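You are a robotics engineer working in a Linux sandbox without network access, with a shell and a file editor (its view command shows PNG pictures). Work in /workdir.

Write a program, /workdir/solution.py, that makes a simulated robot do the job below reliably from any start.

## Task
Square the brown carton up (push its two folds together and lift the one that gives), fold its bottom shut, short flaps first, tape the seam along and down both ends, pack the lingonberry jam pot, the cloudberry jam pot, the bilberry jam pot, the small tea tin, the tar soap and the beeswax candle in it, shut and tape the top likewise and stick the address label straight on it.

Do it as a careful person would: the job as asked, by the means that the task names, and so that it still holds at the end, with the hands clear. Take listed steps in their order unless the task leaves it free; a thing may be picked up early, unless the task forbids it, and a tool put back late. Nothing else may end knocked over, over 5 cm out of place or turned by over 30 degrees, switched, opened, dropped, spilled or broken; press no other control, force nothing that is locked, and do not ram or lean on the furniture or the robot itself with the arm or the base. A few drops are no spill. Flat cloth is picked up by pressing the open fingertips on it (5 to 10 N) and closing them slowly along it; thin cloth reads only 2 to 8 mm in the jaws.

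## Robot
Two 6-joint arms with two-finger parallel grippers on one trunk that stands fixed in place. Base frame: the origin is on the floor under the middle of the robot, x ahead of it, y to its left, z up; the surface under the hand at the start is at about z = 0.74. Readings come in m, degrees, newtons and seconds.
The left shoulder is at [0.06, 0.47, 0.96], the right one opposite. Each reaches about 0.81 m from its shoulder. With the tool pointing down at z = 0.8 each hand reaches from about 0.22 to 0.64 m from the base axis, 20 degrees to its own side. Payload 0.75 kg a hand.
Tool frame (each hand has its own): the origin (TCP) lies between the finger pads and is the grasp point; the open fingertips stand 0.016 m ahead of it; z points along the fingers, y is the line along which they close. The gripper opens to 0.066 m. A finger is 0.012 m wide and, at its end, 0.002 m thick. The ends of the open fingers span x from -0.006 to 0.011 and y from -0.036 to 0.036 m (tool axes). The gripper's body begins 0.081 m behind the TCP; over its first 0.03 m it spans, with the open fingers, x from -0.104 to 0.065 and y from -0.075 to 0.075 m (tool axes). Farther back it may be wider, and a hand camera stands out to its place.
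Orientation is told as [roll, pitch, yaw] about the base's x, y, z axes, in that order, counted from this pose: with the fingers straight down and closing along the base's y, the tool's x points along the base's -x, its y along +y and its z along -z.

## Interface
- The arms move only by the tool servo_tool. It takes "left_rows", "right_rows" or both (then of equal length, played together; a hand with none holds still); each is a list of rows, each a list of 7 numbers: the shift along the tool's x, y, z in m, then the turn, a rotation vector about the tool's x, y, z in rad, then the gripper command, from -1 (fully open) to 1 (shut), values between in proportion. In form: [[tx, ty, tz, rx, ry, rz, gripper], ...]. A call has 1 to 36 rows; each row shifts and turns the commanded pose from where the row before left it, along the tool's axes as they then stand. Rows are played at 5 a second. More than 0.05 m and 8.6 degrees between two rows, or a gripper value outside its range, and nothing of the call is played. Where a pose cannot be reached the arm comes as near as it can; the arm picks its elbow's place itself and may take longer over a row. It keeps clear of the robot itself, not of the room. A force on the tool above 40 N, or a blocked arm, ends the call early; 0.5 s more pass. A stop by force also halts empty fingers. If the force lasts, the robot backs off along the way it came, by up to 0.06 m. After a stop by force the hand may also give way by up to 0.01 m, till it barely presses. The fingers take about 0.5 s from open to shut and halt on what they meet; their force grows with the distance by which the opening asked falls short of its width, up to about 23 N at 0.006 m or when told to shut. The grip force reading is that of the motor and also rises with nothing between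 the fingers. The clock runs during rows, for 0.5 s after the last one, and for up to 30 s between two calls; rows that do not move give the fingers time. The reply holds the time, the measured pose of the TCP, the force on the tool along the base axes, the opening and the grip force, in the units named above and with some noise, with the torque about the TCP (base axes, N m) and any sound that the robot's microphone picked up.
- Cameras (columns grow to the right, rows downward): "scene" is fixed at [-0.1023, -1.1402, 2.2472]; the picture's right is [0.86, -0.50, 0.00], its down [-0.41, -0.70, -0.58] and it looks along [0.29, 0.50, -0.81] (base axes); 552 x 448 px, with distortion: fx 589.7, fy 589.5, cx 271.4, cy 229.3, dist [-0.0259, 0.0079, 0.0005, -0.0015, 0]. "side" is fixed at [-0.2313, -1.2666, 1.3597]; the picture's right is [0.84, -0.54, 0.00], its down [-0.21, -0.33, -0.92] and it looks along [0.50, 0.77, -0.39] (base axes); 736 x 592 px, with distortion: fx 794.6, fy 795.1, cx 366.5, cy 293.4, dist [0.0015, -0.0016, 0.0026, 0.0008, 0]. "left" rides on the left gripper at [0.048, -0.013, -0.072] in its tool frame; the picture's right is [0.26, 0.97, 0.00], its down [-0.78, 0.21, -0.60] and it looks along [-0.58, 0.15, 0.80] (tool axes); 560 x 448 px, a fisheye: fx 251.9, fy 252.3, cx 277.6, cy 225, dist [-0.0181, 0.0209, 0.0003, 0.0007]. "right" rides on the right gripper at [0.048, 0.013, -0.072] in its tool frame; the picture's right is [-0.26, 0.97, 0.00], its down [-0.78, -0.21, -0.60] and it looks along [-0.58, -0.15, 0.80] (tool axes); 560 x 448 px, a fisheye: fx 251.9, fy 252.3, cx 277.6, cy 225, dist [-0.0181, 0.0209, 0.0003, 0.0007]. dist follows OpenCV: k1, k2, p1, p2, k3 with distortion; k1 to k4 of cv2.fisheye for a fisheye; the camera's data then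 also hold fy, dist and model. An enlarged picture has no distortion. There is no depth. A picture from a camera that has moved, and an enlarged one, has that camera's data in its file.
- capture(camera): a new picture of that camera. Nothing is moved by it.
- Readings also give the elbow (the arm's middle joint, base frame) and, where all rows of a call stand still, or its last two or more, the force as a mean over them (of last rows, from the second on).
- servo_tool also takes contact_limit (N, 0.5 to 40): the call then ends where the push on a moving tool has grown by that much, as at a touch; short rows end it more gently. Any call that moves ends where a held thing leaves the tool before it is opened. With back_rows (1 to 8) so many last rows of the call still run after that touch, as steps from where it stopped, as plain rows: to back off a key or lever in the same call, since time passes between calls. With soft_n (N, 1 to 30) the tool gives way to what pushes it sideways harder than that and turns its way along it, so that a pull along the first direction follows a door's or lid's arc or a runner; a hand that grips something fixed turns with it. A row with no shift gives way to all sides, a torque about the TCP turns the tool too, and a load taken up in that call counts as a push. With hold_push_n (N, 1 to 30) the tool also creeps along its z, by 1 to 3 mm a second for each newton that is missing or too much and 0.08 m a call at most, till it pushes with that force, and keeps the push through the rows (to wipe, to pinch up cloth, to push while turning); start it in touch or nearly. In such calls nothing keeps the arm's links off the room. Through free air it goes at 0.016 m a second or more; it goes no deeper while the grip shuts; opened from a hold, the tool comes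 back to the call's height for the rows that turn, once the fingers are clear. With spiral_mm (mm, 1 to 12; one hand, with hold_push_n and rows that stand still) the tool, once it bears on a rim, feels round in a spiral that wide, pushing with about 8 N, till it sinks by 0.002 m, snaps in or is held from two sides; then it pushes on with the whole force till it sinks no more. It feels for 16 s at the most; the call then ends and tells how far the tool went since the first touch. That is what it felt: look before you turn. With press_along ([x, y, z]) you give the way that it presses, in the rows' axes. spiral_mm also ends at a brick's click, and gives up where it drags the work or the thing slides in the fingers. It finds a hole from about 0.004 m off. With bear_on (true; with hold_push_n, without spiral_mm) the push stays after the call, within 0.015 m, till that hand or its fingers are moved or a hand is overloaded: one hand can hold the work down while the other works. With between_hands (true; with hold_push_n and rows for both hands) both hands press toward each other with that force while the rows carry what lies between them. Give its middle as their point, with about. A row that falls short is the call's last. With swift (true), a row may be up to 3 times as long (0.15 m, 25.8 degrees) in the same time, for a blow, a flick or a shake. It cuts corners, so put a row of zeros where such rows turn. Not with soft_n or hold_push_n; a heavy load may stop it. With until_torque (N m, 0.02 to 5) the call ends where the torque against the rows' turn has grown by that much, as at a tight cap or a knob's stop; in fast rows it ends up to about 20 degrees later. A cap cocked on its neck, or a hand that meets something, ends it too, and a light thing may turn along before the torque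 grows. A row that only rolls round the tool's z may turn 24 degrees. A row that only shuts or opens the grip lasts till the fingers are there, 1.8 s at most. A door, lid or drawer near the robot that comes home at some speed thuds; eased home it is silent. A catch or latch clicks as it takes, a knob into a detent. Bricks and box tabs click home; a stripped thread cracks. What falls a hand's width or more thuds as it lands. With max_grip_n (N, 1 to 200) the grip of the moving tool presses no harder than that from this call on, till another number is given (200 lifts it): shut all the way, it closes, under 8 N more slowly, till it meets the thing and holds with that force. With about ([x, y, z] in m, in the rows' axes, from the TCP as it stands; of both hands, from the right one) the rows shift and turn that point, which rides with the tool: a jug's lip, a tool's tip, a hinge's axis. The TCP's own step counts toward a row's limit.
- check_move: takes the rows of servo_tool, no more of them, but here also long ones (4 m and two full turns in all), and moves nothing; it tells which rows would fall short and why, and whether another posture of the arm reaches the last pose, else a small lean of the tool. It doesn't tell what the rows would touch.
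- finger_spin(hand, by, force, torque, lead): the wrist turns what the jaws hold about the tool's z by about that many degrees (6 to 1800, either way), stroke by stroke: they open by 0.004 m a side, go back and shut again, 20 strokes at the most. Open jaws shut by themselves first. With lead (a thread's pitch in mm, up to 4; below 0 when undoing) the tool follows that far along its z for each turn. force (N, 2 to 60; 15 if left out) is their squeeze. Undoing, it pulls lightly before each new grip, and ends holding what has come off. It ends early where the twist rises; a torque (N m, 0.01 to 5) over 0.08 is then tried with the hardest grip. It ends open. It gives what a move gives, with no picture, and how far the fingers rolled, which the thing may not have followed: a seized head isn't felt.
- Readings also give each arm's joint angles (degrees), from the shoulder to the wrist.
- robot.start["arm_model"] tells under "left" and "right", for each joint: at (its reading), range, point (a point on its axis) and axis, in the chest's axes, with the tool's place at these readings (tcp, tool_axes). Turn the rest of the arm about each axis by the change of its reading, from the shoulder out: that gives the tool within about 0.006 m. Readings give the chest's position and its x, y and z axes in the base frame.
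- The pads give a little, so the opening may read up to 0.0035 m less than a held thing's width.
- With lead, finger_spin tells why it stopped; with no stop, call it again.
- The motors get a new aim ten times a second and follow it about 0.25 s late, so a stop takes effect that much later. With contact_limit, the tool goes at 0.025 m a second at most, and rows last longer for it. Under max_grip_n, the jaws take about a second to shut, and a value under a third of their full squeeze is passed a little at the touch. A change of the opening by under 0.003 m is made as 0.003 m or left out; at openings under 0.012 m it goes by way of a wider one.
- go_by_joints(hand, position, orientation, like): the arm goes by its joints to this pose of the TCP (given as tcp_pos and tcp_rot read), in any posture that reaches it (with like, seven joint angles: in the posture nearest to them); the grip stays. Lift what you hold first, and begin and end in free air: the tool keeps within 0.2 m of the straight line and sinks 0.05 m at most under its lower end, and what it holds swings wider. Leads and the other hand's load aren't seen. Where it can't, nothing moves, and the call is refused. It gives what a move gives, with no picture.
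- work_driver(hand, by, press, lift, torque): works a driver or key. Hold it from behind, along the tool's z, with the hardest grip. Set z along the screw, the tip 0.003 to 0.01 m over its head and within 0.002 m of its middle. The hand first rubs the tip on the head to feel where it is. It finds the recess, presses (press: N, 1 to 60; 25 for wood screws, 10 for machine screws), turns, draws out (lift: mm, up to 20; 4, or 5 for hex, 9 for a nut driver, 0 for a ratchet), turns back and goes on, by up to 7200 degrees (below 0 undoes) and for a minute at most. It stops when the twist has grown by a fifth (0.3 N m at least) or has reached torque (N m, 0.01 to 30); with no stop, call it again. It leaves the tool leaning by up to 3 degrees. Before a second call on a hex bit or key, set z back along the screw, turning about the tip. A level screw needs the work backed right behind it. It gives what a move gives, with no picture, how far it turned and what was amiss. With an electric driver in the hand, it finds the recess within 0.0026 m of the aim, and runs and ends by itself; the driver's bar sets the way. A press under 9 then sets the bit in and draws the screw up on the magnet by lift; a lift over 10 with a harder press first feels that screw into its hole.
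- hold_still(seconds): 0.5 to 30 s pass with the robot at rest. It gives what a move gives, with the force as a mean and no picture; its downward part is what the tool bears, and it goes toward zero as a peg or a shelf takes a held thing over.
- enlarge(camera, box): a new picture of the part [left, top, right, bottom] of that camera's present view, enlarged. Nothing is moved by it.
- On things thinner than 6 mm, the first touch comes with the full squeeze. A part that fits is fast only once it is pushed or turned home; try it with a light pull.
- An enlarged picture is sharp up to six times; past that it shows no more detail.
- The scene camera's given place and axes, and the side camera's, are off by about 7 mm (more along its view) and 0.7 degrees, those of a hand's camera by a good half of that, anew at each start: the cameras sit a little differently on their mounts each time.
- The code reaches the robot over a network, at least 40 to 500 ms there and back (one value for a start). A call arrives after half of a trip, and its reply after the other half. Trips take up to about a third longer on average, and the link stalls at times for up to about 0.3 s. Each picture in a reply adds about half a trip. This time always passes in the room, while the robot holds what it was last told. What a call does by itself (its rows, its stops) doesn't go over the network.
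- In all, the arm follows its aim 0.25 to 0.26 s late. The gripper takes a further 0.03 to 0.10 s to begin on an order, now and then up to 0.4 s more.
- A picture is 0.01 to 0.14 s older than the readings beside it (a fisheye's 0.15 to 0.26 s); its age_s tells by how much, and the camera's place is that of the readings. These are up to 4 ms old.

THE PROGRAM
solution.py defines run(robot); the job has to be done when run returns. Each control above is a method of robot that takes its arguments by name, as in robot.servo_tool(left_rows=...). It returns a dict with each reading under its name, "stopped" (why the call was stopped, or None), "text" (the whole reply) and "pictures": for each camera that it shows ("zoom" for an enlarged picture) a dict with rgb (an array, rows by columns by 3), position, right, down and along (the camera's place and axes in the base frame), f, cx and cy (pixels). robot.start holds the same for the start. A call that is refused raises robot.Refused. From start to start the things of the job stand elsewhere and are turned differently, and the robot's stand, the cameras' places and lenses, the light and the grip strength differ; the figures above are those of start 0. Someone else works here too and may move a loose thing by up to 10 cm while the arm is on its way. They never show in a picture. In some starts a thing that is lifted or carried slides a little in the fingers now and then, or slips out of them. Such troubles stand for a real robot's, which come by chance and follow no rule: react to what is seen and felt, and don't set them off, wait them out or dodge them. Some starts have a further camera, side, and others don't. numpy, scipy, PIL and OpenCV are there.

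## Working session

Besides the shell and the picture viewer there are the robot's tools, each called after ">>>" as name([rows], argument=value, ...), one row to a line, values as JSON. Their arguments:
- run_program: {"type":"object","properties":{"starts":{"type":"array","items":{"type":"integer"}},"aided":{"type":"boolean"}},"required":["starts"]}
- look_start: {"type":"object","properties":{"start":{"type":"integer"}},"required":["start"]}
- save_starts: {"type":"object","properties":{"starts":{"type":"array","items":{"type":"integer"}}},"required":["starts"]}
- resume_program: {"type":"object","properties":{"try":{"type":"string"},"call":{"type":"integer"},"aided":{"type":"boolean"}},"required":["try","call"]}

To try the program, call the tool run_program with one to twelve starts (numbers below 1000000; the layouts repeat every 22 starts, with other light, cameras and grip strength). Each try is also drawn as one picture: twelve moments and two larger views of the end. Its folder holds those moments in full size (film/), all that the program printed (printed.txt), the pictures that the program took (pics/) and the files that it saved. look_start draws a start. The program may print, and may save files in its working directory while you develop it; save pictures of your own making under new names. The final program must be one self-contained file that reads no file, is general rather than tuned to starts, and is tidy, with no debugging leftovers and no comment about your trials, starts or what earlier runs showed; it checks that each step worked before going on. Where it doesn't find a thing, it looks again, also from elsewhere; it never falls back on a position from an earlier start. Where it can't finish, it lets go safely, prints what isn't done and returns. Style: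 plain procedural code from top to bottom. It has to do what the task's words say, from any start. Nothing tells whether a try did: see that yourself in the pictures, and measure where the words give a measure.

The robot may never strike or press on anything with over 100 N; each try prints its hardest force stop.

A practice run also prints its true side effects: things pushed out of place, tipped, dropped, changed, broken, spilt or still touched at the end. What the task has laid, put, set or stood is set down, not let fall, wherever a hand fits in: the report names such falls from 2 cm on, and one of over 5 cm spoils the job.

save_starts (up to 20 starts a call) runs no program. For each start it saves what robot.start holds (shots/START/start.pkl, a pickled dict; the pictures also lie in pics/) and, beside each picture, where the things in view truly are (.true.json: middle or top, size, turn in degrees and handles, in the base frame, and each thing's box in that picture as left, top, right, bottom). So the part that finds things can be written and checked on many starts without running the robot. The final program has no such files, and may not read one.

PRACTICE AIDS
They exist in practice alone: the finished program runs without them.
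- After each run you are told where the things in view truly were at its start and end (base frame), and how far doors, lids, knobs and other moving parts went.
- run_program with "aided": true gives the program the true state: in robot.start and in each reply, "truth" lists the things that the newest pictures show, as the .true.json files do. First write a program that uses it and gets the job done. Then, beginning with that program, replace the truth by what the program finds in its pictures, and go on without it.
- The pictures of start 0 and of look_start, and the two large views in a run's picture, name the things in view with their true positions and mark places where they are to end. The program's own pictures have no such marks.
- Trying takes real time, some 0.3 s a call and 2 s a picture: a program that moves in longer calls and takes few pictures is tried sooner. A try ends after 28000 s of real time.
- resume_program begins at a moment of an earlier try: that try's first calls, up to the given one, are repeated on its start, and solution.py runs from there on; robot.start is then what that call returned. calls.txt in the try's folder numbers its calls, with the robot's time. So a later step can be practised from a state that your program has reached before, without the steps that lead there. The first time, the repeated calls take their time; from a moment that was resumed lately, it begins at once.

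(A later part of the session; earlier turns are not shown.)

```bash
cd /workdir; cat src/e_tape.py src/f_flip.py src/z_run.py
```

```text
# ---------------------------------------------------------------- taping

GUN_GRIP, GUN_ROLLER = vec(-0.054, -0.0175, -0.008), vec(0.1455, -0.0535, -0.031)  # in the gun's axes, from its middle
GUN_HEIGHT = 0.029
GUN_IN_HAND = pointing(0, 52, 180)  # the gun swivels in the fingers till its handle rests on the gripper


def gun_grasp(pitch, twist=0):
    middle, az = S['gun']
    return middle + GUN_HEIGHT * Z + turn(Z, az) @ GUN_GRIP, pointing(az + twist, pitch, 180)


def easiest_gun_path(pitch, extra=()):
    """The way down to the gun's handle, turned as little as the wrist allows."""
    paths = [[raised(gun_grasp(pitch, t), h) for h in (0.16, 0.08, 0)] for t in (0, -2, 2, -4, 4, -6, 6, -8, 8)]
    return max(paths, key=lambda path: min(best_posture('right', path)[0], 1))


def holding_gun():
    return S['grip']['right'] == SHUT and 0.014 < gap('right') < 0.03


def take_gun():
    """Lift the gun by its handle. Should it slip out, it is taken anew and later put back where it lay first."""
    home = None
    for _ in range(6):
        path = easiest_gun_path(85)
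        travel('right', (*path[0], OPEN), *path[1:])
        if not still_there('right', 'gun'):
            continue
        home, grasp = home or S['gun'], easiest_gun_path(85)[2]
        go('right', raised(grasp, 0.05))
        trim('right')
        if go('right', grasp, speed=0.08):
            set_grip('right', SHUT, rest=5)
        if holding_gun() and go('right', raised(grasp, 0.1), speed=0.05, rest=0):
            go('right', raised(grasp, 0.24), speed=0.1)
        if holding_gun():
            S['gun'], S['gun in hand'] = home, True
            return
        go('right', (*raised(grasp, 0.16), OPEN), rest=5)
    raise GiveUp('the tape gun could not be taken')


def swing_gun(pose):
    """Carry the gun to a pose by turning the wrist's joints evenly, which keeps the gun hanging."""
    start, q0 = S['aim']['right'], joints('right')
    q1 = min(postures('right', *pose[:2])[1], key=lambda q: abs(q[4] - q0[4]))
    w0, w1 = (p - WRIST_TO_TCP * R[:, 2] for p, R, *_ in (start, pose))
    ways = []
    for s in np.linspace(0.1, 1, 10):
        w, q = w0 + s * (w1 - w0), q0 + s * (q1 - q0)
        R = pose_of('right', np.r_[postures('right', w - WRIST_TO_TCP * Z, STRAIGHT_DOWN)[1][0][:3], q[3:]])[1]
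        ways.append((w + WRIST_TO_TCP * R[:, 2], R))
    return go('right', *ways[:-1], pose, speed=0.15, rate=32)


def put_gun_back():
    path = easiest_gun_path(75)
    swing_gun(raised(path[2], 0.22))
    go('right', path[1], speed=0.08)
    trim('right', free=Z)
    go('right', raised(path[2], 0.01), speed=0.05)
    set_grip('right', OPEN)
    lift_off('right', 0.15)
    S['gun in hand'] = False


def roller_pose(along, across, up, lean):
    """The hand's pose that has the roller's middle at a place over the seam, with the gun leaning back by lean."""
    c, az = S['box']
    e, f = axes_of(az)
    x, y = sloping(e, lean - 90), sloping(e, lean)
    G = turn(e, S['cant']) @ np.c_[x, y, np.cross(x, y)]
    roller = c + along * e + across * f + (S['crease'] + 0.002 + up) * Z
    return roller + G @ (GUN_GRIP - GUN_ROLLER), G @ GUN_IN_HAND


def roller_place():
    """Where the readings put the roller: along the seam, left of it and over the lid."""
    (p, R), (c, az) = tool('right'), S['box']
    return (p + R @ GUN_IN_HAND.T @ (GUN_ROLLER - GUN_GRIP) - c - (S['crease'] + 0.002) * Z) @ turn(Z, az)


def settle_gun(pose, times=2, speed=0.05):
    for _ in range(times):
        if go('right', pose, speed=speed, rate=20):
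            trim('right')


def ripped():
    """How often tape was heard to come off the roll since the last asking."""
    count, S['heard'] = S['heard'].count('rip'), ''
    return count


def press_on_wall(side, left, up, lean, steps):
    """Push the roller against an end wall, left of the seam, and draw it to the right till the tape takes.

    The gun gives in the fingers, so the push goes on for some steps after the hand has begun to lag."""
    e, lags, touched = heading(S['box'][1]), [], 0
    settle_gun(roller_pose(side * (LONG + 0.036), left, up, lean))
    peek_roller()
    ripped()
    for along in side * np.arange(LONG + 0.024, LONG - 0.05, -0.005):
        stopped = not go('right', roller_pose(along, left, up, lean), speed=0.03)
        if ripped():
            return True
        lags.append(side * (tool('right')[0] - S['aim']['right'][0]) @ e)
        touched += bool(touched or lags[-1] > min(lags) + 0.0035)
        if stopped or touched > steps or (not touched and side * along < LONG - 0.022):
            break
        trim('right', free=e, gain=0.6)
    peek_roller()
    for across in np.arange(left - 0.007, left - 0.07, -0.007) if touched and not stopped else ():
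        stopped = not go('right', roller_pose(along, across, up, lean), speed=0.03)
        if ripped():
            return True
        if stopped:
            break
    peek_roller()
    go('right', roller_pose(side * (LONG + 0.036), roller_place()[1], up, lean), speed=0.05)
    return False


def tape_wall(side, left, lean):
    for farther, up, steps in ((0, -0.016, 5), (0.016, -0.01, 6), (0.016, -0.022, 6), (0.03, -0.014, 7), (0.03, -0.003, 7)):
        if not holding_gun():
            break
        taken = press_on_wall(side, left + farther, up + 0.004 * (side < 0), lean, steps)
        peek_roller()
        log('wall', side, taken, lean, farther)
        if taken:
            return
    raise GiveUp('the tape does not take on an end wall')


def find_seam(along, left, push):
    """Press the roller on the lid, left of the seam, and draw it to the right till the tape takes; then centre it.

    Pressed and drawn to the left, the gun would swivel in the fingers."""
    f = heading(S['box'][1] + 90)
    for farther in (0, 0.02, 0.04):
        settle_gun(roller_pose(along, left + farther, 0.03, 10), times=1)
        ripped()
        press_down('right', push, 0 * Z, rest=10)
        peek_roller()
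        for step in range(8 if holding_gun() else 0):
            if ripped():
                log('   top found', step, (roller_place() * 1000).round())
                return press_down('right', push, -(0.008 if step else 0.004) * f)
            press_down('right', push, -0.005 * f)
        let_up('right', 0.03)
    raise GiveUp('the tape does not take on the seam')


def roll_along(to, push):
    """Roll over the lid with a steady push till the tape has taken at to. Where it doesn't, seek the seam anew."""
    e = heading(S['box'][1])
    for _ in range(5):
        press_down('right', push, 0 * Z, rest=6)
        along, left, level = roller_place()
        taken, up = along, level
        while along > taken - 0.032 and not (along < -0.085 and up < level - 0.007):
            press_down('right', push, -0.012 * e, speed=0.04)
            before, (along, across, up), count = along, roller_place(), ripped()
            log('   top at', (roller_place() * 1000).round(), count)
            taken, left = (along, across) if count else (taken, left)
            if taken < to:
                return
            if along > before - 0.004:
                break
            trim('right', free=e, gain=0.4)
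        if taken < to + 0.012:
            return
        peek_roller()
        let_up('right', 0.03)
        find_seam(max(taken - 0.023, -0.096), left + 0.016, push)
        if roller_place()[0] < to:
            return
    raise GiveUp('the tape does not take all along the seam')


def cut_tape():
    """Tip the gun forward on the near wall till its blade cuts, and draw it away."""
    wall, across, up = roller_place()
    for off in (0.007, 0.001, -0.005):
        go('right', *[roller_pose(wall - off - out, across, up - 0.012, lean) for lean, out in ((45, 0), (32, 0), (24, 0.002), (16, 0.001))],
           roller_pose(wall - 0.04, across, -0.03, 25), speed=0.04, rate=15)
        log('cut low', 'snap' in S['heard'])
        go('right', roller_pose(wall - 0.04, across, 0.07, 15), speed=0.06, rate=20)
        log('cut', 'snap' in S['heard'])
        if 'snap' in S['heard']:
            return
        go('right', roller_pose(wall - 0.04, across, up - 0.012, 45), speed=0.06, rate=20)
    raise GiveUp('the tape is not cut')


def tape_seam():
    """Tape up the far wall, along the seam and down the near wall, while the left hand keeps the flaps down."""
    height, f = S['crease'], heading(S['box'][1] + 90)
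    take_gun()
    S['cant'] = 0
    swing_gun(roller_pose(0.06, -0.2, 0.08, 10))
    lean = next(a for a in range(8, 60) if postures('right', *roller_pose(LONG + 0.02, 0, -0.02, a))[0] < 0.563)
    go('right', roller_pose(LONG + 0.02, -0.04, 0.07, lean + 8))
    settle_gun(roller_pose(LONG + 0.036, 0.008, 0.04, lean + 6), times=1, speed=0.1)
    tape_wall(1, 0.008, lean)
    wall, across, _ = roller_place()
    log('wall at', wall - LONG, across)
    go('right', roller_pose(wall + 0.012, across, 0, 15), roller_pose(wall + 0.006, across, 0.034, 12), speed=0.04, rate=15)
    find_seam(0.087, across + 0.004, 4)
    peek_roller()
    roll_along(0.028, 4)
    peek_roller()
    move_hold(height, -0.04, -0.052)
    roll_along(-0.086, 3)
    peek_roller()
    along, across, _ = roller_place()
    let_up('right', 0.045)
    move_hold(height, -0.015, 0.005)
    go('right', roller_pose(along - 0.03, across, 0.04, 10), speed=0.05)
    S['cant'] = -8  # keeps the wrist from straightening during the cut
    settle_gun(roller_pose(-LONG - 0.036, across + 0.012, 0.03, 61), times=1)
    tape_wall(-1, across + 0.012, 61)
    cut_tape()
    let_up('left', 0.08)
    shift('left', 0.05 * Z + 0.1 * f)
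    go('right', roller_pose(-0.05, -0.2, 0.07, 10))
    put_gun_back()
    find_box(**ALL_SHUT)
    if max(S['flaps']['left'], S['flaps']['right']) < 65:
        raise GiveUp('the tape does not hold the flaps down')
# ---------------------------------------------------------------- turning the box over

def turn_over():
    """Squeeze the long walls between the fingertips of both hands and roll them by half a turn."""
    c, az = S['box']
    az, aside = np.clip(az, -8, 6), np.clip(c[1] - S['gun'][0][1] - 0.42, -0.03, 0.08)
    f = heading(az + 90)

    def pose(hand, out, shifted, angle):
        side = 1 if hand == 'left' else -1
        R = turn(f, angle) @ pointing(az - 90 * side, 6 * np.cos(np.radians(angle)), 180)
        point = c + 0.117 * Z + shifted + side * (SHORT + 0.002 + out) * f
        return point - R @ vec(0.002, 0, 0.016), R, SHUT if hand == 'left' else OPEN

    def both(steps, trimmed=True, **options):
        done = move(*[[pose(h, outs[i], *rest) for outs, *rest in steps] for i, h in enumerate(HANDS)], **options)
        for hand in HANDS if done and trimmed else ():
            trim(hand, free=f if min(steps[-1][0]) < 0 else None, gain=0.8)
        return done

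    squeeze, level, up = (-0.002, -0.022), 0 * Z, 0.1 * Z - aside * f
    down = up - 0.147 * Z
    for hand in HANDS:
        travel(hand, pose(hand, 0.05, 0.1 * Z, 0), pose(hand, 0, level, 0), *[pose(hand, 0, up, a) for a in (0, 90, 180, 205)])
    both([((0.02, 0.03), 0.03 * Z, 0), ((0.015, 0.02), level, 0)])
    both([((0.015, -0.008), level, 0)], trimmed=False, speed=0.03)
    both([(squeeze, level, 0)], speed=0.03)
    done = both([(squeeze, 0.1 * Z, 0)], speed=0.06) and both([(squeeze, up, 0)], speed=0.06)
    for angles in ((15, 30, 45), (60, 75, 90), (105, 120, 135), (150, 165, 180), (195, 205, 190, 180)):
        done = done and both([(squeeze, up, a) for a in angles], rate=30)
        peek(0.15)
    done = done and both([(squeeze, down + 0.03 * Z, 180)], speed=0.06)
    done = done and both([(squeeze, down, 180)], trimmed=False, speed=0.04)
    for hand in HANDS:
        S['bias'][hand] = S['bias'][hand] * 0.5
    for out in (0.025 * f, 0.035 * f + 0.03 * Z, 0.02 * f + 0.14 * Z):
        move(*[[(S['aim'][h][0] + side * (out @ f) * f + out[2] * Z, S['aim'][h][1])] for h, side in zip(HANDS, (1, -1))],
             speed=0.08, rest=0)
    S['box'], S['crease'] = (c - aside * f, az), LOW
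    find_box(**ALL_OPEN)


def slide_box(c, az):
    """Pinch the open box's right wall from above and slide the box to a place."""
    def pinch(centre, box_az):
        return centre - SHORT * heading(box_az + 90) + (S['crease'] + 0.003) * Z, pointing(box_az), OPEN

    first, last = pinch(*S['box']), pinch(c, az)
    travel('right', raised(first, 0.13), first, last)
    go('right', raised(first, 0.1))
    trim('right')
    go('right', first, speed=0.08)
    set_grip('right', SHUT)
    go('right', last[:2], speed=0.06, rate=20)
    trim('right', free=Z, gain=0.6)
    go('right', last[:2])
    set_grip('right', -0.2)
    lift_off('right', 0.13)
    S['box'] = (c, az)


def bring_box(c, az):
    """Slide the open box till it is seen at a place."""
    for slack in (1, 1.4, 1.8, 2.5):
        if np.linalg.norm(S['box'][0] - c) < 0.015 * slack and abs(S['box'][1] - az) < 4 * slack:
            return
        park('left')
        slide_box(c, az)
        find_box()
    raise GiveUp('the box could not be slid into place')
# ---------------------------------------------------------------- the job

def let_go():
    """Take the hands off the work, put the gun back and park them."""
    for hand in HANDS:
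        if tool(hand)[0][2] < 1:
            if not (hand == 'right' and S.get('gun in hand')):
                set_grip(hand, OPEN)
            shift(hand, 0.12 * Z, speed=0.08)
    if S.get('gun in hand') and holding_gun():
        go('right', roller_pose(-0.05, -0.2, 0.07, 10))
        put_gun_back()
    for hand in HANDS:
        park(hand)


def shut_top():
    park('left')
    splay_long_flaps(LOW)
    find_box()
    shut_flaps()


def run(robot):
    begin(robot)
    steps = [('finding the things', survey), ('making room', clear_work_area), ('squaring the carton up', square_up),
             ('standing it up', stand_up), ('folding its bottom shut', shut_flaps), ('taping its bottom', tape_seam),
             ('turning it over', turn_over), ('packing it', pack), ('folding its top shut', shut_top),
             ('taping its top', tape_seam), ('labelling it', stick_label)]
    try:
        while steps:
            steps[0][1]()
            del steps[0]
        print('The box is packed, taped and labelled.')
    except (GiveUp, robot.Refused) as trouble:
        print(f'Stopped: {trouble}. Not done: ' + ', '.join(name for name, _ in steps) + '.')
    try:
        let_go()
    except (GiveUp, robot.Refused) as trouble:
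        print(f'The hands could not be parked: {trouble}.')
```

```bash
cd /workdir; cat src/c_goods.py
```

```text
# ---------------------------------------------------------------- handling the goods

GOODS = {  # height, width in the fingers and colour
    'lingonberry jam pot': (0.063, 0.048, 'red'), 'cloudberry jam pot': (0.063, 0.048, 'orange'),
    'bilberry jam pot': (0.063, 0.048, 'purple'), 'small tea tin': (0.068, 0.05, 'green'),
    'tar soap': (0.026, 0.044, 'card'), 'beeswax candle': (0.058, 0.042, 'yellow')}
SOAP = 'tar soap'
CANS = [name for name in GOODS if name != SOAP]


def hand_outline(opening):
    """Points on the hand, in the tool's axes."""
    points = []
    for z, x0, x1, y in ((0.016, -0.005, 0.009, 0.003), (-0.005, -0.011, 0.015, 0.012), (-0.026, -0.018, 0.022, 0.021),
                         (-0.047, -0.025, 0.028, 0.029)):
        points += [(x, s * (y + opening / 2), z) for x in (x0, x1) for s in (-1, 1)]
    points += [(x, y, z) for x in (-0.035, 0.027) for y in np.linspace(-0.075, 0.075, 5) for z in (-0.068, -0.1)]
    for x, z in ((0.065, -0.066), (0.065, -0.088), (-0.064, -0.113), (-0.102, -0.096), (-0.112, -0.13)):
        points += [(x, y, z) for y in (-0.023, 0.023)]
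    points += [(x, y, z) for x, y in ((0.032, 0), (-0.032, 0), (0, 0.032), (0, -0.032)) for z in (-0.13, -0.17, -0.21)]
    return np.array(points)


HAND_OUTLINE = {OPEN: hand_outline(0.066), SHUT: hand_outline(0)}


def block(centre, az, length, width, rounding, height):
    """An upright block: half its length and width, grown by rounding."""
    return vec(centre[0], centre[1], az, length, width, rounding, TABLE + height)


def lies(name):
    return name == SOAP or name in S['toppled']


def good_block(name):
    centre, az = S['goods'][name]
    height, width, _ = GOODS[name]
    if lies(name):
        return block(centre, az, 0.033, width / 2, 0, min(height, width))
    return block(centre, 0, 0, 0, width / 2, height)


def fixtures():
    """The gun, the label on its feeder, the robot's stand and the leaning sheet."""
    (gun, gun_az), (label, label_az), (sheet, sheet_az) = S['gun'], S['label'], S['sheet']
    blocks = [block(gun + 0.033 * heading(gun_az), 0, 0, 0, 0.056, 0.058), block(gun, gun_az, 0.155, 0.04, 0, 0.05),
              block(label + 0.026 * heading(label_az), label_az, 0.06, 0.06, 0, 0.076),
              block(label, label_az, 0.057, 0.038, 0, 0.076), block(vec(-0.13, 0), 0, 0.3, 0.7, 0, 0.093)]
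    return blocks + [block(sheet + (0.2 + 0.5 * h) * heading(sheet_az), sheet_az, 0.2, 0.22, 0, h + 0.04)
                     for h in np.arange(0, 0.3, 0.04)]


def obstacles(but=None):
    """All that stands on the table; the carton comes last."""
    blocks = fixtures() + [good_block(name) for name in S['goods'] if name != but]
    if 'box' in S:
        return blocks + [block(*S['box'], LONG + 0.005, SHORT + 0.005, 0, S['crease'] + FLAP)]
    (O, az), angle = S['carton'], math.radians(S['wall angle'])
    return blocks + [block(O + 0.075 * math.cos(angle) * heading(az), az, 0.107 + 0.075 * abs(math.cos(angle)), 0.123, 0, 0.009 + 0.15 * math.sin(angle))]


def clearance(points, blocks):
    """How far each point is from the nearest block."""
    B = np.array(blocks)
    d = points[:, None, :2] - B[:, :2]
    cos, sin = np.cos(np.radians(B[:, 2])), np.sin(np.radians(B[:, 2]))
    u, v = np.abs(d[..., 0] * cos + d[..., 1] * sin) - B[:, 3], np.abs(d[..., 1] * cos - d[..., 0] * sin) - B[:, 4]
    flat = np.hypot(np.maximum(u, 0), np.maximum(v, 0)) + np.minimum(np.maximum(u, v), 0) - B[:, 5]
    return np.maximum(flat, points[:, None, 2] - B[:, 6]).min(axis=1)


def room_for(pose, blocks):
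    return clearance(HAND_OUTLINE[SHUT if SHUT in pose[2:] else OPEN] @ pose[1].T + pose[0], blocks).min()


def grasps(hand, name, centre, az, tilt, hold, slack=0):
    """The ways to grip a good at a place and at the height hold, best first. On one that lies, the jaws may be askew by slack."""
    blocks, found = obstacles(but=name), []
    turns = [(a, 0) for a in range(-180, 180, 15)]
    if lies(name) and az is not None:
        turns = [(az + half + askew, askew) for half in (0, 180) for askew in range(-slack, slack + 1, 8)]
    for a, askew in turns:
        pose = (centre + hold * Z, pointing(a, 90 - tilt))
        easy = min(max(ease(reach, q) for q in qs) for reach, qs in (postures(hand, *raised(pose, h)) for h in (0, 0.07)))
        room = room_for(pose, blocks) if easy > 2 else 0
        if room > 0.007:
            found.append((min(room, 0.035) + 0.0005 * (min(easy, 25) - abs(askew)), pose))
    return sorted(found, key=lambda g: -g[0])


def carry_path(name, first, last):
    """The lowest clear way from one grasp to another."""
    blocks = obstacles(but=name)
    for height in (0.04, 0.07, 0.125, 0.23):
        path = [raised(first, height), *between(raised(first, height), raised(last, height), 24)]
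        feet = np.array([p * vec(1, 1, 0) + (TABLE + height - 0.005) * Z for p, R in path[1:-1]])
        if clearance(feet, blocks).min() > 0.045 and min(room_for(pose, blocks) for pose in path[3:-3]) > 0.02:
            break
    return [first, path[0], path[12], path[-1], last]


def plan_shift(name, spots, usable=lambda centre, az: True):
    """A hand and a path that take a good to the first of the spots that will do."""
    centre, az = S['goods'][name]
    hold = 0.023 if name == SOAP else 0.031 if lies(name) else GOODS[name][0] - 0.012
    holds = {tilt: hold - tilt / 9000 for tilt in (0, 15, 30, 45, 60)}
    picks = {(h, t): grasps(h, name, centre, az, t, holds[t], 24 if name == SOAP else 8)[:4] for t in holds for h in HANDS}
    for spot in spots:
        plans = []
        for (hand, tilt), options in picks.items():
            puts = grasps(hand, name, spot, None, tilt, holds[tilt]) if options else []
            plans += [(min(a[0], b[0]) + 0.2 * max(a[0], b[0]) - 0.0003 * tilt - 0.001 * steps_for(a[1], b[1], 1, 20), hand, a[1], b[1])
                      for a in options for b in puts]
        for _, hand, first, last in sorted(plans, key=lambda plan: -plan[0])[:25]:
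            if usable(spot, azimuth(last[1][:, 1]) - 90):
                path = carry_path(name, first, last)
                if best_posture(hand, [hover(first), *path, hover(last)])[0] > 1:
                    return hand, path
    return None


def hover(grasp, distance=0.17):
    """The pose from which the hand comes down to a grasp."""
    p, R = grasp[:2]
    return p + distance * unit(Z - R[:, 2]), R, OPEN


def park(hand):
    """Take a hand out of the other one's way."""
    pose = (SHOULDER[hand] + vec(0.3, -0.15 if hand == 'left' else 0.0, 0.1), STRAIGHT_DOWN, OPEN)
    if np.linalg.norm(tool(hand)[0] - pose[0]) > 0.03:
        travel(hand, pose)


def holding(hand, name):
    return 0.02 < gap(hand) < GOODS[name][1] + 0.007


def back_off(hand, name, pose):
    """Open the hand, draw it back from a grasp and see where the good stands."""
    set_grip(hand, OPEN, rest=4)
    go(hand, hover(pose, 0.09))
    seen = find_good(hand, name)
    go(hand, hover(pose))
    if not seen:
        find_goods()


def pick_up(hand, name, path):
    """Look at a good from close by and grip it. Gives the pose in which it is held, if it is."""
    park('left' if hand == 'right' else 'right')
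    (before, before_az), (p, R) = S['goods'][name], path[0]
    travel(hand, hover(path[0]), *path)
    go(hand, hover(path[0], 0.09))
    if not find_good(hand, name):
        go(hand, hover(path[0]))
        find_goods()
        return None
    centre, az = S['goods'][name]
    pose = (p + centre - before, turn(Z, wrap(az - before_az, 180) * lies(name)) @ R)
    go(hand, hover(pose, 0.04))
    trim(hand)
    if go(hand, pose, speed=0.08) and tool(hand)[0][2] < pose[0][2] + 0.009:
        set_grip(hand, SHUT, rest=5)
        if holding(hand, name):
            return pose
    back_off(hand, name, pose)
    return None


def carry(hand, name, grasp, path):
    """Carry a gripped good along a path. Tells whether it got there; if not, it is on the table again."""
    S['bias'][hand][2] += 0.012  # a rising hand falls well short
    if go(hand, path[0], speed=0.1) and holding(hand, name):
        trim(hand, gain=0.4)
        if go(hand, *path[1:], speed=0.14) and holding(hand, name):
            return True
    if holding(hand, name):
        shift(hand, 0.03 * Z)
        go(hand, raised(grasp, tool(hand)[0][2] - grasp[0][2]), raised(grasp, 0.02), speed=0.1)
        trim(hand)
        go(hand, grasp, speed=0.05)
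    else:
        set_grip(hand, OPEN, rest=8)
        go(hand, raised(S['aim'][hand], 0.04), raised(hover(grasp, 0.09), max(0, tool(hand)[0][2] - grasp[0][2] - 0.04)))
    back_off(hand, name, grasp)
    return False


def shift_good(name, plan):
    """Try to set a good down at another spot on the table."""
    hand, path = plan
    grasp, put = pick_up(hand, name, path), path[-1]
    if grasp and carry(hand, name, grasp, [*path[1:-1], raised(put, 0.02)]):
        trim(hand)
        go(hand, put, speed=0.05)
        S['goods'][name] = (put[0] * vec(1, 1, 0) + TABLE * Z, azimuth(put[1][:, 1]) - 90)
        back_off(hand, name, put)


def free_spots(name, keep_out=()):
    """The places on the table where a good could stand with room for the fingers."""
    spots = table_spots(0.04)
    spots = spots[clearance(spots, obstacles(but=name)) > 0.052]
    return spots[clearance(spots, keep_out) > 0.028] if len(keep_out) else spots


def work_area():
    """What the hands and the carton sweep over till the box is packed."""
    (O, az), (P, pop_az), (W, box_az) = S['carton'], S['pop place'], S['box place']
    start, goal, askew = O + 0.075 * heading(az), P + 0.075 * heading(pop_az), wrap(az - pop_az)
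    margin = np.interp(abs(askew), [7, 30], [0.01, 0.04])
    zones = [block(start + s * (goal - start), az, 0.19, 0.13, 0, 1) for s in np.linspace(0.2, 1, 5)]
    zones += [block(goal, pop_az + s * askew, 0.18, 0.123, margin, 1) for s in np.linspace(0, 1, 6)]
    return zones + [block(P + 0.055 * heading(pop_az), pop_az, 0.325, 0.1, 0, 1),
                    block(P - 0.2 * heading(pop_az + 90), pop_az, 0.1, 0.2, 0, 1),
                    block(W - 0.05 * heading(box_az + 90), box_az, 0.095, 0.34, 0, 1),
                    block(W - 0.07 * heading(box_az + 90), box_az, LONG + 0.05, SHORT + 0.12, 0, 1)]


def clear_work_area():
    for _ in range(14):
        zones = work_area()
        blocking = [name for name, (centre, _) in S['goods'].items() if clearance(centre[None], zones)[0] < 0.018]
        if not blocking:
            return
        for name in sorted(blocking, key=lambda n: -S['goods'][n][0][1]):
            spots = free_spots(name, zones + [block(*obstacles()[-1][:2][None], S['carton'][1], 0.182, 0.123, 0.07, 1)])
            room = np.minimum(clearance(spots, obstacles(but=name)), 0.08)
            out_of_reach = np.linalg.norm((spots - SHOULDER['right'])[:, :2], axis=1) > 0.58
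            order = np.argsort(0.4 * np.linalg.norm(spots - S['goods'][name][0], axis=1) - 4 * room + 0.3 * out_of_reach)
            plan = plan_shift(name, spots[np.r_[order[:9:3], order[20::70]]])
            if plan:
                shift_good(name, plan)
                break
        else:
            break
    raise GiveUp('the goods could not be moved out of the way')


# ---------------------------------------------------------------- packing

SLOTS = dict(zip(GOODS, ((1, -1), (-1, -1), (1, 1), (-1, 1), (0, 1), (0, -1))))  # along and across the box


def plan_packing(name, centre, az):
    """The right hand's path that takes a good into its slot. The hand rolls to reach into the corners."""
    c, box_az = S['box']
    e, f = axes_of(box_az)
    along, across = SLOTS[name]
    tilt, hold = (28, 0.03) if lies(name) else (12, GOODS[name][0] - 0.003)  # the lean lifts the hand's camera over the flaps
    level = pointing(box_az + 90 * across, 90 - tilt)
    R = turn(f, -20 * along) @ level
    slot = c + 0.048 * along * e + 0.034 * across * f + (0.022 + 0.94 * hold if along else 0.013 + hold) * Z
    entry = slot * vec(1, 1, 0) - 0.008 * across * f - 0.008 * along * e + (TABLE + LOW + FLAP + 0.025 + hold) * Z
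    for _, first in grasps('right', name, centre, az, tilt, hold)[:8]:
        top = hover(first, (entry[2] - first[0][2]) * 0.98)[:2]
        a0 = azimuth(first[1][:, 1]) - 90
        for swing in sorted(wrap(box_az + 90 * across - a0) + vec(0, -360, 360), key=abs)[:2]:
            way = [(top[0] + s * (entry - top[0]), pointing(a0 + s * swing, 90 - tilt)) for s in (0.25, 0.5, 0.75, 1)]
            path = [first, raised(first, 0.03), top, *way, (entry, R), (entry * vec(1, 1, 0) + (slot[2] + 0.03) * Z, R), (slot, R)]
            if best_posture('right', path)[0] > 1:
                return path
    return None


def pack_good(name, path):
    grasp = pick_up('right', name, path)
    if grasp and carry('right', name, grasp, [raised(grasp, 0.03), *path[2:-2]]):
        trim('right', free=Z)
        go('right', path[-2], speed=0.1)
        trim('right')
        go('right', path[-1], speed=0.05)
        set_grip('right', grip_for(GOODS[name][1] + 0.01), rest=3)
        peek(LOW)
        go('right', path[-2], raised(path[-3], 0.02), speed=0.1)
        del S['goods'][name]
        find_box(['right'])


def pack():
    bring_box(*S['packing place'])
    for name in GOODS:
        for _ in range(7):
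            if name not in S['goods']:
                break
            path = plan_packing(name, *S['goods'][name])
            if path:
                pack_good(name, path)
                continue
            spots = free_spots(name, [block(*S['box'], LONG + 0.05, SHORT + 0.08, 0, 1)])
            spots = spots[np.argsort(np.linalg.norm(spots[:, :2] - vec(0.36, -0.01), axis=1))[:360:9]]
            plan = plan_shift(name, spots, lambda centre, az: plan_packing(name, centre, az) is not None)
            if plan:
                shift_good(name, plan)
        if name in S['goods']:
            raise GiveUp(f'the {name} is not packed')


def choose_places():
    """Where the carton is popped open and where the box stands: in both arms' reach and clear of what must stay."""
    edge, gun_y = S['table'][0], S['gun'][0][1]
    fixed, y = fixtures(), max(-0.18, gun_y + 0.38)
    far_edge = np.array([(0.123, s, TABLE) for s in np.arange(-0.27, 0.23, 0.02)])
    for x in np.arange(np.clip(S['carton'][0][0], edge + 0.12, max(0.4, edge + 0.12)), 0.305, -0.005):
        if clearance(far_edge + vec(x, y, 0), fixed).min() > 0.025:
            break
    S['pop place'] = (vec(x, y, TABLE), -87.0)
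    for x in np.arange(max(0.37, edge + 0.112), edge + 0.11, -0.01):
        if clearance(vec(x + 0.14, -0.125, TABLE)[None], fixed)[0] > 0.05:
            break
    S['box place'] = (vec(x, -0.115, TABLE), -5.0)
    S['packing place'] = (vec(max(0.37, x), -0.25, TABLE), -2.0)
```

```bash
cd /workdir; cat src/b_zfind.py; cat src/g_label.py
```

```text
# ---------------------------------------------------------------- finding things

SURVEY = {  # x, y, azimuth and pitch of the hands for a first look round
    'left': ((0.34, 0.28, 0, 90), (0.42, 0.18, 0, 72), (0.3, 0.04, 0, 90), (0.44, 0.2, -90, 55), (0.4, 0.0, -70, 60)),
    'right': ((0.34, -0.8, 0, 90), (0.42, -0.62, 0, 72), (0.34, -0.5, 0, 90), (0.42, -0.45, -90, 65), (0.45, -0.38, 0, 55),
              (0.42, -0.27, 0, 72), (0.3, -0.17, 0, 90), (0.42, -0.25, 80, 55))}
LANDMARKS = {  # a height on the thing, its colour there and the azimuths to try
    'flat': (0.005, 'card', range(-150, 30, 5)), 'gun': (0.05, 'orange', range(-180, 180, 6)),
    'label': (0.075, 'white', range(-90, 90, 6)), 'sheet': (0.005, 'white', range(-20, 21, 4)),
    'tar soap': (0.026, 'card', range(-90, 90, 12)), 'beeswax candle': (0.05, 'yellow', [0])}
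TABLE_SIZE = vec(0.7, 1.3)
FLAPS = ('right', 'far', 'left', 'near')
ALL_OPEN, ALL_SHUT = dict.fromkeys(FLAPS, 0), dict.fromkeys(FLAPS, 90)


def grid(*axes):
    return np.stack(np.meshgrid(*axes, indexing='ij'), axis=-1).reshape(-1, len(axes)).astype(float)


def around(centre, radius, step):
    return vec(centre[0], centre[1], TABLE) + grid(*2 * [np.arange(-radius, radius + 1e-6, step)], [0])


def place_of(state):
    return vec(state[0], state[1], TABLE), float(state[2])


def spot(views, name, spots):
    """The best rating for a landmark among spots on the table, and its state."""
    height, colour, azimuths = LANDMARKS[name]
    near = sum(pixels(cv2.dilate(view[colour] * view['free'], np.ones((13, 13))), project(view, spots + height * Z)) for view in views)
    if near.max() < 0.8:
        return 0, None
    return best_state(views, name, spots[near >= 0.8], azimuths)


def take_bearings(views):
    """Find the landmarks picture by picture, then let those seen more than once tell the arms' offsets."""
    spots, guesses, paired = grid(np.arange(0.22, 0.86, 0.008), np.arange(-1, 0.5, 0.008), [TABLE]), {}, []
    for name in ('flat', 'gun', 'label', 'beeswax candle'):
        sightings = []
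        for view in views:
            rating, state = spot([view], name, spots)
            if rating > 0.45:
                state, support = fit([view], {name: state})[name]
                sightings += [(rating * support, state, match(view, name, state, 1.5))] if support > 0.6 else []
        if sightings:
            guesses[name] = best = max(sightings, key=lambda s: s[0])[1]
            paired += [m for _, state, m in sightings if np.linalg.norm(state[:2] - best[:2]) < 0.07 and abs(state[2] - best[2]) < 20]
    found = fit(views, guesses, paired=paired, learn=True) if guesses else {}
    return {name: state for name, (state, support) in found.items() if support > 0.5}


def find_table(views):
    """The table's near right corner: where a top of its size covers the most of its colour."""
    xs, ys = np.arange(0.1, 1.1, 0.005), np.arange(-1.25, 0.65, 0.005)
    spots = grid(xs, ys, [TABLE])
    seen, red = (sum(pixels(view[k] * view['free'], project(view, spots)) for view in views) for k in ('free', 'table'))
    sums = cv2.integral((np.minimum(red / (seen + 0.2), 0.6) - 0.3 * np.minimum(seen, 1)).reshape(len(xs), -1))
    i, j = np.round(TABLE_SIZE / 0.005).astype(int)
    covered = sums[i:, j:] - sums[:-i, j:] - sums[i:, :-j] + sums[:-i, :-j]
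    if covered.max() < 0.03 * i * j:
        raise GiveUp('the table is not to be seen')
    return vec(xs[0], ys[0]) + 0.005 * (np.array(np.unravel_index(covered.argmax(), covered.shape)) - 0.5)


def table_spots(margin):
    return grid(*[np.arange(low + margin, low + size - margin, 0.005) for low, size in zip(S['table'], TABLE_SIZE)], [TABLE])


def side_colours(views, place):
    """How much of a can's side is seen in each good's colour."""
    shares, seen = np.zeros(len(GOODS)), 1
    for view in views:
        way = view['eye'] - vec(place[0], place[1], TABLE)
        heights = [h for h in np.arange(0.006, 0.05, 0.004) if (0.065 - h) * np.linalg.norm(way[:2]) > 0.006 * way[2]]
        if heights:
            side = np.concatenate([arc(vec(place[0], place[1], TABLE + h), 0.021, azimuth(way) - 60, azimuth(way) + 60, 7) for h in heights])
            uv = project(view, side)
            shares += [pixels(view[colour] * view['free'], uv).sum() for _, _, colour in GOODS.values()]
            seen += (pixels(view['free'], uv) * (1 - pixels(view['white'], uv))).sum()
    return dict(zip(GOODS, shares / seen))


def spot_cans(views, names, spots):
    """Where the round goods of these names stand among spots, as far as they are seen."""
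    places, peaks = spots * (1, 1, 0), []
    rating = search(views, 'cloudberry jam pot', np.median(places, axis=0), places)
    while rating.max() > 0.2 and len(peaks) < 10:
        peaks.append((places[rating.argmax()], rating.max()))
        rating[np.linalg.norm(places - peaks[-1][0], axis=1) < 0.045] = 0
    scores = np.array([[good * (0.25 + side_colours(views, place)[name]) for place, good in peaks] for name in names]).reshape(len(names), -1)
    return {names[i]: peaks[j][0] for i, j in zip(*linear_sum_assignment(-scores)) if scores[i, j] > 0.11}


def right_way_round(views, state):
    """The flat carton's state, or its half turn: the slits between the flaps lie 0.15 m from the first fold."""
    def brightness(s):
        (c, az), lows = place_of(s), []
        points = c + 0.009 * Z + grid(np.arange(0.037, 0.056, 0.002), [-0.1, -0.085, -0.07, 0.07, 0.085, 0.1]) @ axes_of(az)
        for view in views:
            uv = project(view, points).reshape(-1, 6, 2)
            lows += list(pixels(view['tint'], uv)[..., 2].min(axis=0)[pixels(view['free'], uv).min(axis=0) > 0.9])
        return np.mean(lows) if lows else 4.4

    return min(state, state + vec(*0.15 * heading(state[2])[:2], 180), key=brightness)


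def shading(view, name, state):
    """How well the carton's faces cover the picture's card: their outsides are lit, the walls' insides dark."""
    faces, painted = [face for _, face in shape(name, state, view['eye'])], np.zeros(view['free'].shape, np.uint8)
    for k in np.argsort([-np.linalg.norm(face.mean(axis=0) - view['eye']) for face in faces]):
        corners, share = faces[k], np.linspace(0, 0.8, 5)[:, None, None]
        outline = project(view, corners + share * (np.roll(corners, -1, axis=0) - corners)).transpose(1, 0, 2).reshape(-1, 2)
        outside = np.cross(corners[1] - corners[0], corners[3] - corners[0]) @ (view['eye'] - corners[0]) > 0
        cv2.fillPoly(painted, [outline.round().astype(np.int32)], 1 if outside else 2 if k % 3 == 1 else 3)
    card, dark = view['carton'], view['dark']
    likes = (2 * card - 1, 2 * np.maximum(card, dark) - 1, dark)
    return sum((like * view['free'])[painted == k + 1].sum() for k, like in enumerate(likes))


def evidence(views, name, state):
    """How much the pictures speak for a state. Creases and faces that are seen edge on tell nothing."""
    total = 0
    for view in views:
        m = match(view, name, state, 2)
        total += (m['weight'] - 0.42) @ (np.clip(m['breadth'] / 10 - 0.4, 0, 1) * (m['rim'] | m['loose']))
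        total += shading(view, name, state) / 150 if name in ('carton', 'box') else 0
    return total


def locate(views, name, place, radius, swing, rest=()):
    """Search for a thing round a place and fit it from several starts. Gives its state and how well the pictures bear that out."""
    step = min(0.01, radius / 6)
    rating, state = best_state(views, name, around(place[0], radius, step), place[1] + np.arange(-swing, swing + 1, 5), rest)
    starts = [best_state(views, name, around(state, 3 * step, step), [state[2] + turned], rest)[1] for turned in (-12, -6, 6, 12) if swing]
    fits = [(*found, evidence(views, name, found[0])) for found in (fit(views, {name: start})[name] for start in [state, *starts])]
    state, support, _ = max(fits, key=lambda f: f[2])
    return fit(views, {name: state}, (2, 1.5))[name][0], min(support, 2 * rating)


def spot_lying(views, name, centre, upright):
    """Look for a can on its side, in ever wider circles. Gives its state if that suits the pictures better than upright."""
    spots = table_spots(0.01)
    spots = spots[clearance(spots, obstacles(but=name)) > 0.012]
    for radius, every in ((0.05, 1), (0.13, 3), (0.3, 7)):
        near = spots[np.linalg.norm(spots - centre, axis=1) < radius][::every]
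        rating, state = best_state(views, 'lying ' + name, near, range(0, 180, 12)) if len(near) else (0, None)
        if rating > 0.35:
            state, support = fit(views, {'lying ' + name: state})['lying ' + name]
            log('   toppled?', name, radius, rating, state, support)
            if support > max(upright, 0.6):
                return state
    return None


def read_goods(views, names, before=None):
    """Note where these goods are. Those that stood somewhere before may have fallen over. Tells which are not seen."""
    S['goods'], S['toppled'], states, spots = {}, set(), {}, table_spots(0.005)
    spots = spots[clearance(spots, obstacles()) > 0.012]
    rating, state = spot(views, SOAP, spots) if SOAP in names else (0, None)
    if rating > 0.3:
        states[SOAP], spots = state, spots[np.linalg.norm(spots[:, :2] - state[:2], axis=1) > 0.04]
    states.update(spot_cans(views, [name for name in names if name != SOAP], spots))
    found = fit(views, states) if states else {}
    log('   supports', {name[:6]: round(float(v[1]), 2) for name, v in found.items()})
    S['goods'] = {name: place_of(state) for name, (state, support) in found.items() if support > 0.5}
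    for name in names if before else ():
        upright = found[name][1] if name in found else 0
        state = spot_lying(views, name, S['goods'].get(name, before[name])[0], upright) if name in CANS and upright < 0.75 else None
        if state is not None:
            S['goods'][name] = place_of(state)
            S['toppled'].add(name)
    return [name for name in names if name not in S['goods']]


def read_survey(views):
    """Note what the pictures show of all things. Tells which are missing."""
    learn_casts(views)
    states = take_bearings(views)
    rating, sheet = spot(views, 'sheet', grid(np.arange(0.5, 0.9, 0.008), np.arange(-0.8, 0.1, 0.008), [TABLE]))
    states.update({'sheet': sheet} if rating > 0.3 else {})
    missing = [name for name in ('flat', 'gun', 'label', 'sheet') if name not in states]
    if missing:
        return missing
    S.update({name: place_of(states[name]) for name in ('gun', 'label', 'sheet')})
    S['carton'], S['wall angle'], S['table'] = place_of(right_way_round(views, states['flat'])), 2, find_table(views)
    missing = read_goods(views, list(GOODS))
    states.update({name: vec(*centre[:2], az) for name, (centre, az) in S['goods'].items()}, flat=vec(*S['carton'][0][:2], S['carton'][1]))
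    found = {name: place_of(state) for name, (state, _) in fit(views, states, learn=True).items()}
    S.update({name: found[name] for name in ('gun', 'label', 'sheet')}, carton=found['flat'], goods={name: found[name] for name in S['goods']})
    return missing


def look_round(read):
    """Take pictures all over the table, and more from elsewhere as long as read finds something missing in them."""
    views = []
    for aside in (0 * Z, vec(0.03, 0.07, 0), vec(-0.03, -0.07, 0.02)):
        for hand, other in (HANDS, HANDS[::-1]):
            park(other)
            for x, y, az, pitch in SURVEY[hand]:
                travel(hand, (vec(x, y, 1.05) + aside, pointing(az, pitch), OPEN))
                views.append(look(hand))
        park('right')
        missing = read(views)
        if not missing:
            return
    raise GiveUp('not found: ' + ', '.join(missing))


def survey():
    look_round(read_survey)
    choose_places()


def find_goods():
    before = dict(S['goods'])

    def read(views):
        missing = read_goods(views, list(before), before)
        for centre, _ in map(before.get, missing):
            hand = 'left' if centre[1] > 0 else 'right'
            views.append(look_at(hand, centre, azimuth(centre - SHOULDER[hand]), 70, 0.27))
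            park(hand)
        return missing and read_goods(views, list(before), before)

    look_round(read)


def find_good(hand, name):
    """Look at a good from where the hand is. Tells whether it is about where it was."""
    centre, az = S['goods'][name]
    if name in S['toppled']:  # its shiny end mirrors the table, so a search would slip along it
        state, support = fit([look(hand)], {'lying ' + name: vec(*centre[:2], az)}, (5, 3, 2, 1.5))['lying ' + name]
    else:
        state, support = locate([look(hand)], name, (centre, az), 0.02, 15 * (name == SOAP))
    seen = support > 0.5 and np.linalg.norm(state[:2] - centre[:2]) < 0.025
    log('   good', name, state, round(support, 2))
    S['goods'][name] = place_of(state) if seen else S['goods'][name]
    return seen


def look_at(hand, target, az, pitch, distance):
    """A picture from about that way: from the nearest one that the arm takes with ease."""
    turns = [pointing(az + aside, pitch + steeper) for aside in (0, -15, 15, -30, 30) for steeper in (0, 10, -8)]
    turns += [pointing(azimuth(target - SHOULDER[hand]), flatter) for flatter in (70, 60, 50, 40)]
    travel(hand, max(((target - distance * R[:, 2], R, OPEN) for R in turns), key=lambda pose: min(best_posture(hand, [pose])[0], 3)))
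    return look(hand)


def find_near(hand, name, place, middle, views):
    """Make a thing out round its last place in these views, else with more of them from above."""
    for az, pitch in ((0, 90), (60, 65), (-60, 65), (None, None)):
        state, support = locate(views, name, place, 0.13, 35) if views else (None, 0)
        log('  ', name, state, round(support, 2))
        if support > 0.6:
            return place_of(state)
        if az is not None:
            views.append(look_at(hand, middle - 0.02 * X, az, pitch, 0.29))
    raise GiveUp(f'lost sight of the {name}')


def find_carton():
    O, az = S['carton']
    S['carton'] = find_near('right', 'flat', (O, az), O + 0.075 * heading(az), [])


def still_there(hand, name):
    """Look for the gun or the label, first from where the hand is. Tells whether it can go on from there."""
    before, start, views = S[name], S['aim'][hand], [look(hand)]
    state, support = locate(views, name, before, 0.015, 5)
    log('  ', name, state, round(support, 2))
    S[name] = place_of(state) if support > 0.7 else find_near(hand, name, before, before[0] + 0.03 * Z, views)
    return S['aim'][hand] is start and np.linalg.norm(S[name][0] - before[0]) < 0.02 and abs(S[name][1] - before[1]) < 6


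def scan_angle(views, name, state, index, angles):
    """The state with that angle at index whose edges the pictures bear out best."""
    states = (np.r_[state[:index], angle, state[index + 1:]] for angle in angles)
    return max(states, key=lambda s: evidence(views, name, s))


def find_tube():
    """Look into the lying carton's end, for its place and the angle of its side walls."""
    (O, az), views = S['carton'], []
    for aside in (125, 70):
        views.append(look_at('right', O + 0.05 * heading(az) + 0.02 * Z, az + aside, 55, 0.35))
        found = [locate(views, 'carton', (O, az), 0.08, 15, [angle]) for angle in (4, 13, 30, 50, 70, 90, 110)]
        state = max(found, key=lambda f: f[1])[0]
        state = scan_angle(views, 'carton', state, 3, np.arange(max(3, state[3] - 20), state[3] + 20, 2))
        state, support = fit(views, {'carton': state}, (3, 2, 1.5))['carton']
        log('   tube', state, round(support, 2))
        if support > 0.55:
            S['carton'], S['wall angle'] = place_of(state), state[3]
            return
    raise GiveUp('lost sight of the carton')


def read_box(views, radius):
    shut = min(S['flaps'].values()) >= 90
    state = locate(views, 'box', S['box'], radius, 15, [90, *(S['flaps'][k] for k in FLAPS)])[0]
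    for _ in range(2):
        for k in (0, 2) if shut else (0, 2, 1, 3):
            state = scan_angle(views, 'box', state, 4 + k, [*range(30, 61, 6), 90] if shut else range(-18, 103, 6))
        state, support = fit(views, {'box': state}, (3, 2, 1.5))['box']
    return state, support


def find_box(hands=HANDS, radius=0.12, **flaps):
    """Look at the box and its upper flaps, which should now have these angles. A busy hand looks from where it is."""
    S['flaps'].update(flaps)
    (c, az), views = S['box'], []
    middle = c + (S['crease'] + FLAP * (S['flaps']['right'] < 45)) / 2 * Z
    for aside in (45, 85):
        views += [look_at(hand, middle, az + side * aside, pitch, 0.34) if hand in hands else look(hand)
                  for hand, side, pitch in zip(HANDS, (-1, 1), (52, 60))]
        if 'left' in hands:
            park('left')
        state, support = read_box(views, radius)
        log('   box', state, round(support, 2))
        if support > 0.55:
            S['box'], S['flaps'] = place_of(state), dict(zip(FLAPS, state[4:]))
            return
    raise GiveUp('the box is not seen to stand')
# ---------------------------------------------------------------- labelling

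LABEL_END, LABEL_HEIGHT, LABEL_HOLD = 0.057, 0.075, 0.016  # half its length, its height on the feeder, how deep it is pinched


def label_pose(point, az, hold, opening):
    """The fingertips at a point, one above the other, for a label that runs toward az."""
    pitch, swivel, roll = hold
    R = pointing(az, pitch, roll) @ turn(Y, swivel)
    return point - R @ vec(0.002, 0, 0.016), R, grip_for(opening)


def peeling_path(hold):
    middle, az = S['label']
    steps = ((-0.04, 0.1, 0.04), (-0.02, 0.0, 0.04), (LABEL_HOLD, 0.0, 0.04), (-0.005, 0.025, 0), (-0.04, 0.07, 0), (-0.06, 0.15, 0))
    return [label_pose(middle + (along - LABEL_END) * heading(az) + (LABEL_HEIGHT + up) * Z, az, hold, opening) for along, up, opening in steps]


def laying_path(hold):
    """The label's free end touches the lid first; the fingers then come down on an arc about it."""
    c, az = S['box']
    steps = ((-0.02, 0.13), (-0.02, 0.075), (-0.028, 0.048), (-0.036, 0.028), (LABEL_HOLD - LABEL_END, 0.012))
    return [label_pose(c + along * heading(az) + (LOW + up) * Z, az, hold, 0) for along, up in steps]


def plan_label():
    """The hand and its hold that can both peel the label off its feeder and lay it on the box."""
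    blocks, rated = obstacles(), []
    for hand in HANDS:
        for hold in ((pitch, swivel, roll) for pitch in (30, 38) for swivel in (0, 20, -20, 35, -35) for roll in (90, -90)):
            peel, lay = peeling_path(hold), laying_path(hold)
            room = min([room_for(pose, blocks[4:]) for pose in peel] + [room_for(pose, blocks[:-1]) for pose in lay])
            easy = best_posture(hand, peel + lay)[0] if room > 0.012 else 0
            if easy > 2:
                rated.append((min(room, 0.025) + 0.001 * min(easy, 12) - 0.0002 * (hold[0] + abs(hold[1])), hand, hold))
    return max(rated)[1:] if rated else None


def push_box_aside():
    """Push the shut box to the right, away from the label's feeder."""
    c, az = S['box']
    R = pointing(-90, 35)
    first, last = c + (SHORT + 0.03) * Y + 0.06 * Z, vec(c[0], -0.27 + SHORT, TABLE + 0.06)
    path = [tip_at(point, R) for point in (first + 0.11 * Z, first, last, last + 0.03 * Y, last + 0.05 * Y + 0.13 * Z)]
    park('right')
    travel('left', *path)
    go('left', path[1])
    trim('left')
    go('left', path[2], speed=0.06)
    go('left', *path[3:])
    S['box'] = (vec(c[0], -0.27, TABLE), 0.0)
    find_box()


def press_label():
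    """Dab the label down with both fingertips, from end to end."""
    c, az = S['box']
    plans = [(hand, [tip_at(c + along * heading(az) + (LOW + 0.02) * Z, pointing(az + way, pitch), grip_for(0.04))
                     for along in (0.042, 0.014, -0.014, -0.042)])
             for hand in HANDS for way, pitch in ((0, 90), (180, 90), (0, 75))]
    hand, dabs = max(plans, key=lambda plan: min(best_posture(*plan)[0], 15))
    park('left' if hand == 'right' else 'right')
    travel(hand, raised(dabs[0], 0.08), *dabs)
    for dab in dabs:
        go(hand, dab, speed=0.1)
        trim(hand)
        go(hand, raised(dab, -0.02 - 0.008), speed=0.04, rest=3)
        go(hand, raised(dab, 0.015), speed=0.1, rest=0)
    peek_label()
    lift_off(hand)


def peel_label():
    """Pinch the label's free end and peel it off the feeder. Gives the hand and its hold."""
    for attempt in range(6):
        if plan_label() is None and S['box'][0][1] > -0.24:
            push_box_aside()
        plan = plan_label()
        log('label plan', plan)
        if plan is None:
            raise GiveUp('the label is out of reach')
        hand, hold = plan
        park('left' if hand == 'right' else 'right')
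        travel(hand, *peeling_path(hold), *laying_path(hold))
        if not still_there(hand, 'label'):
            continue
        go(hand, peeling_path(hold)[1])
        trim(hand)
        if not still_there(hand, 'label'):
            continue
        peel = peeling_path(hold)
        go(hand, peel[1], peel[2], speed=0.04)
        set_grip(hand, SHUT, rest=5)
        go(hand, *peel[3:], speed=0.05)
        support = locate([look(hand)], 'label', S['label'], 0.012, 0)[1]
        log('   label left on feeder', support)
        if support < 0.6:
            return hand, hold
    raise GiveUp('the label does not come off its feeder')


def stick_label():
    hand, hold = peel_label()
    lay = laying_path(hold)
    go(hand, *lay[:2], speed=0.1)
    trim(hand)
    peek_label(hand)
    go(hand, *lay[2:], speed=0.03)
    press_down(hand, 3, 0 * Z, rest=7)
    peek_label(hand)
    p, R = S['aim'][hand]
    go(hand, (p + 0.006 * Z, R, grip_for(0.012)), rest=4)
    shift(hand, 0.004 * Z - 0.045 * heading(S['box'][1]), speed=0.03)
    lift_off(hand)
    press_label()
    c, az = S['box']
    state, support = locate([look_at('right', c + LOW * Z, az, 80, 0.2)], 'stuck', (c, az), 0.04, 15)
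    log('   stuck', state, support)
    if support < 0.5:
        raise GiveUp('the label is not seen on the lid')
    if abs(state[2] - az) > 10:
        raise GiveUp('the label sits askew')
```

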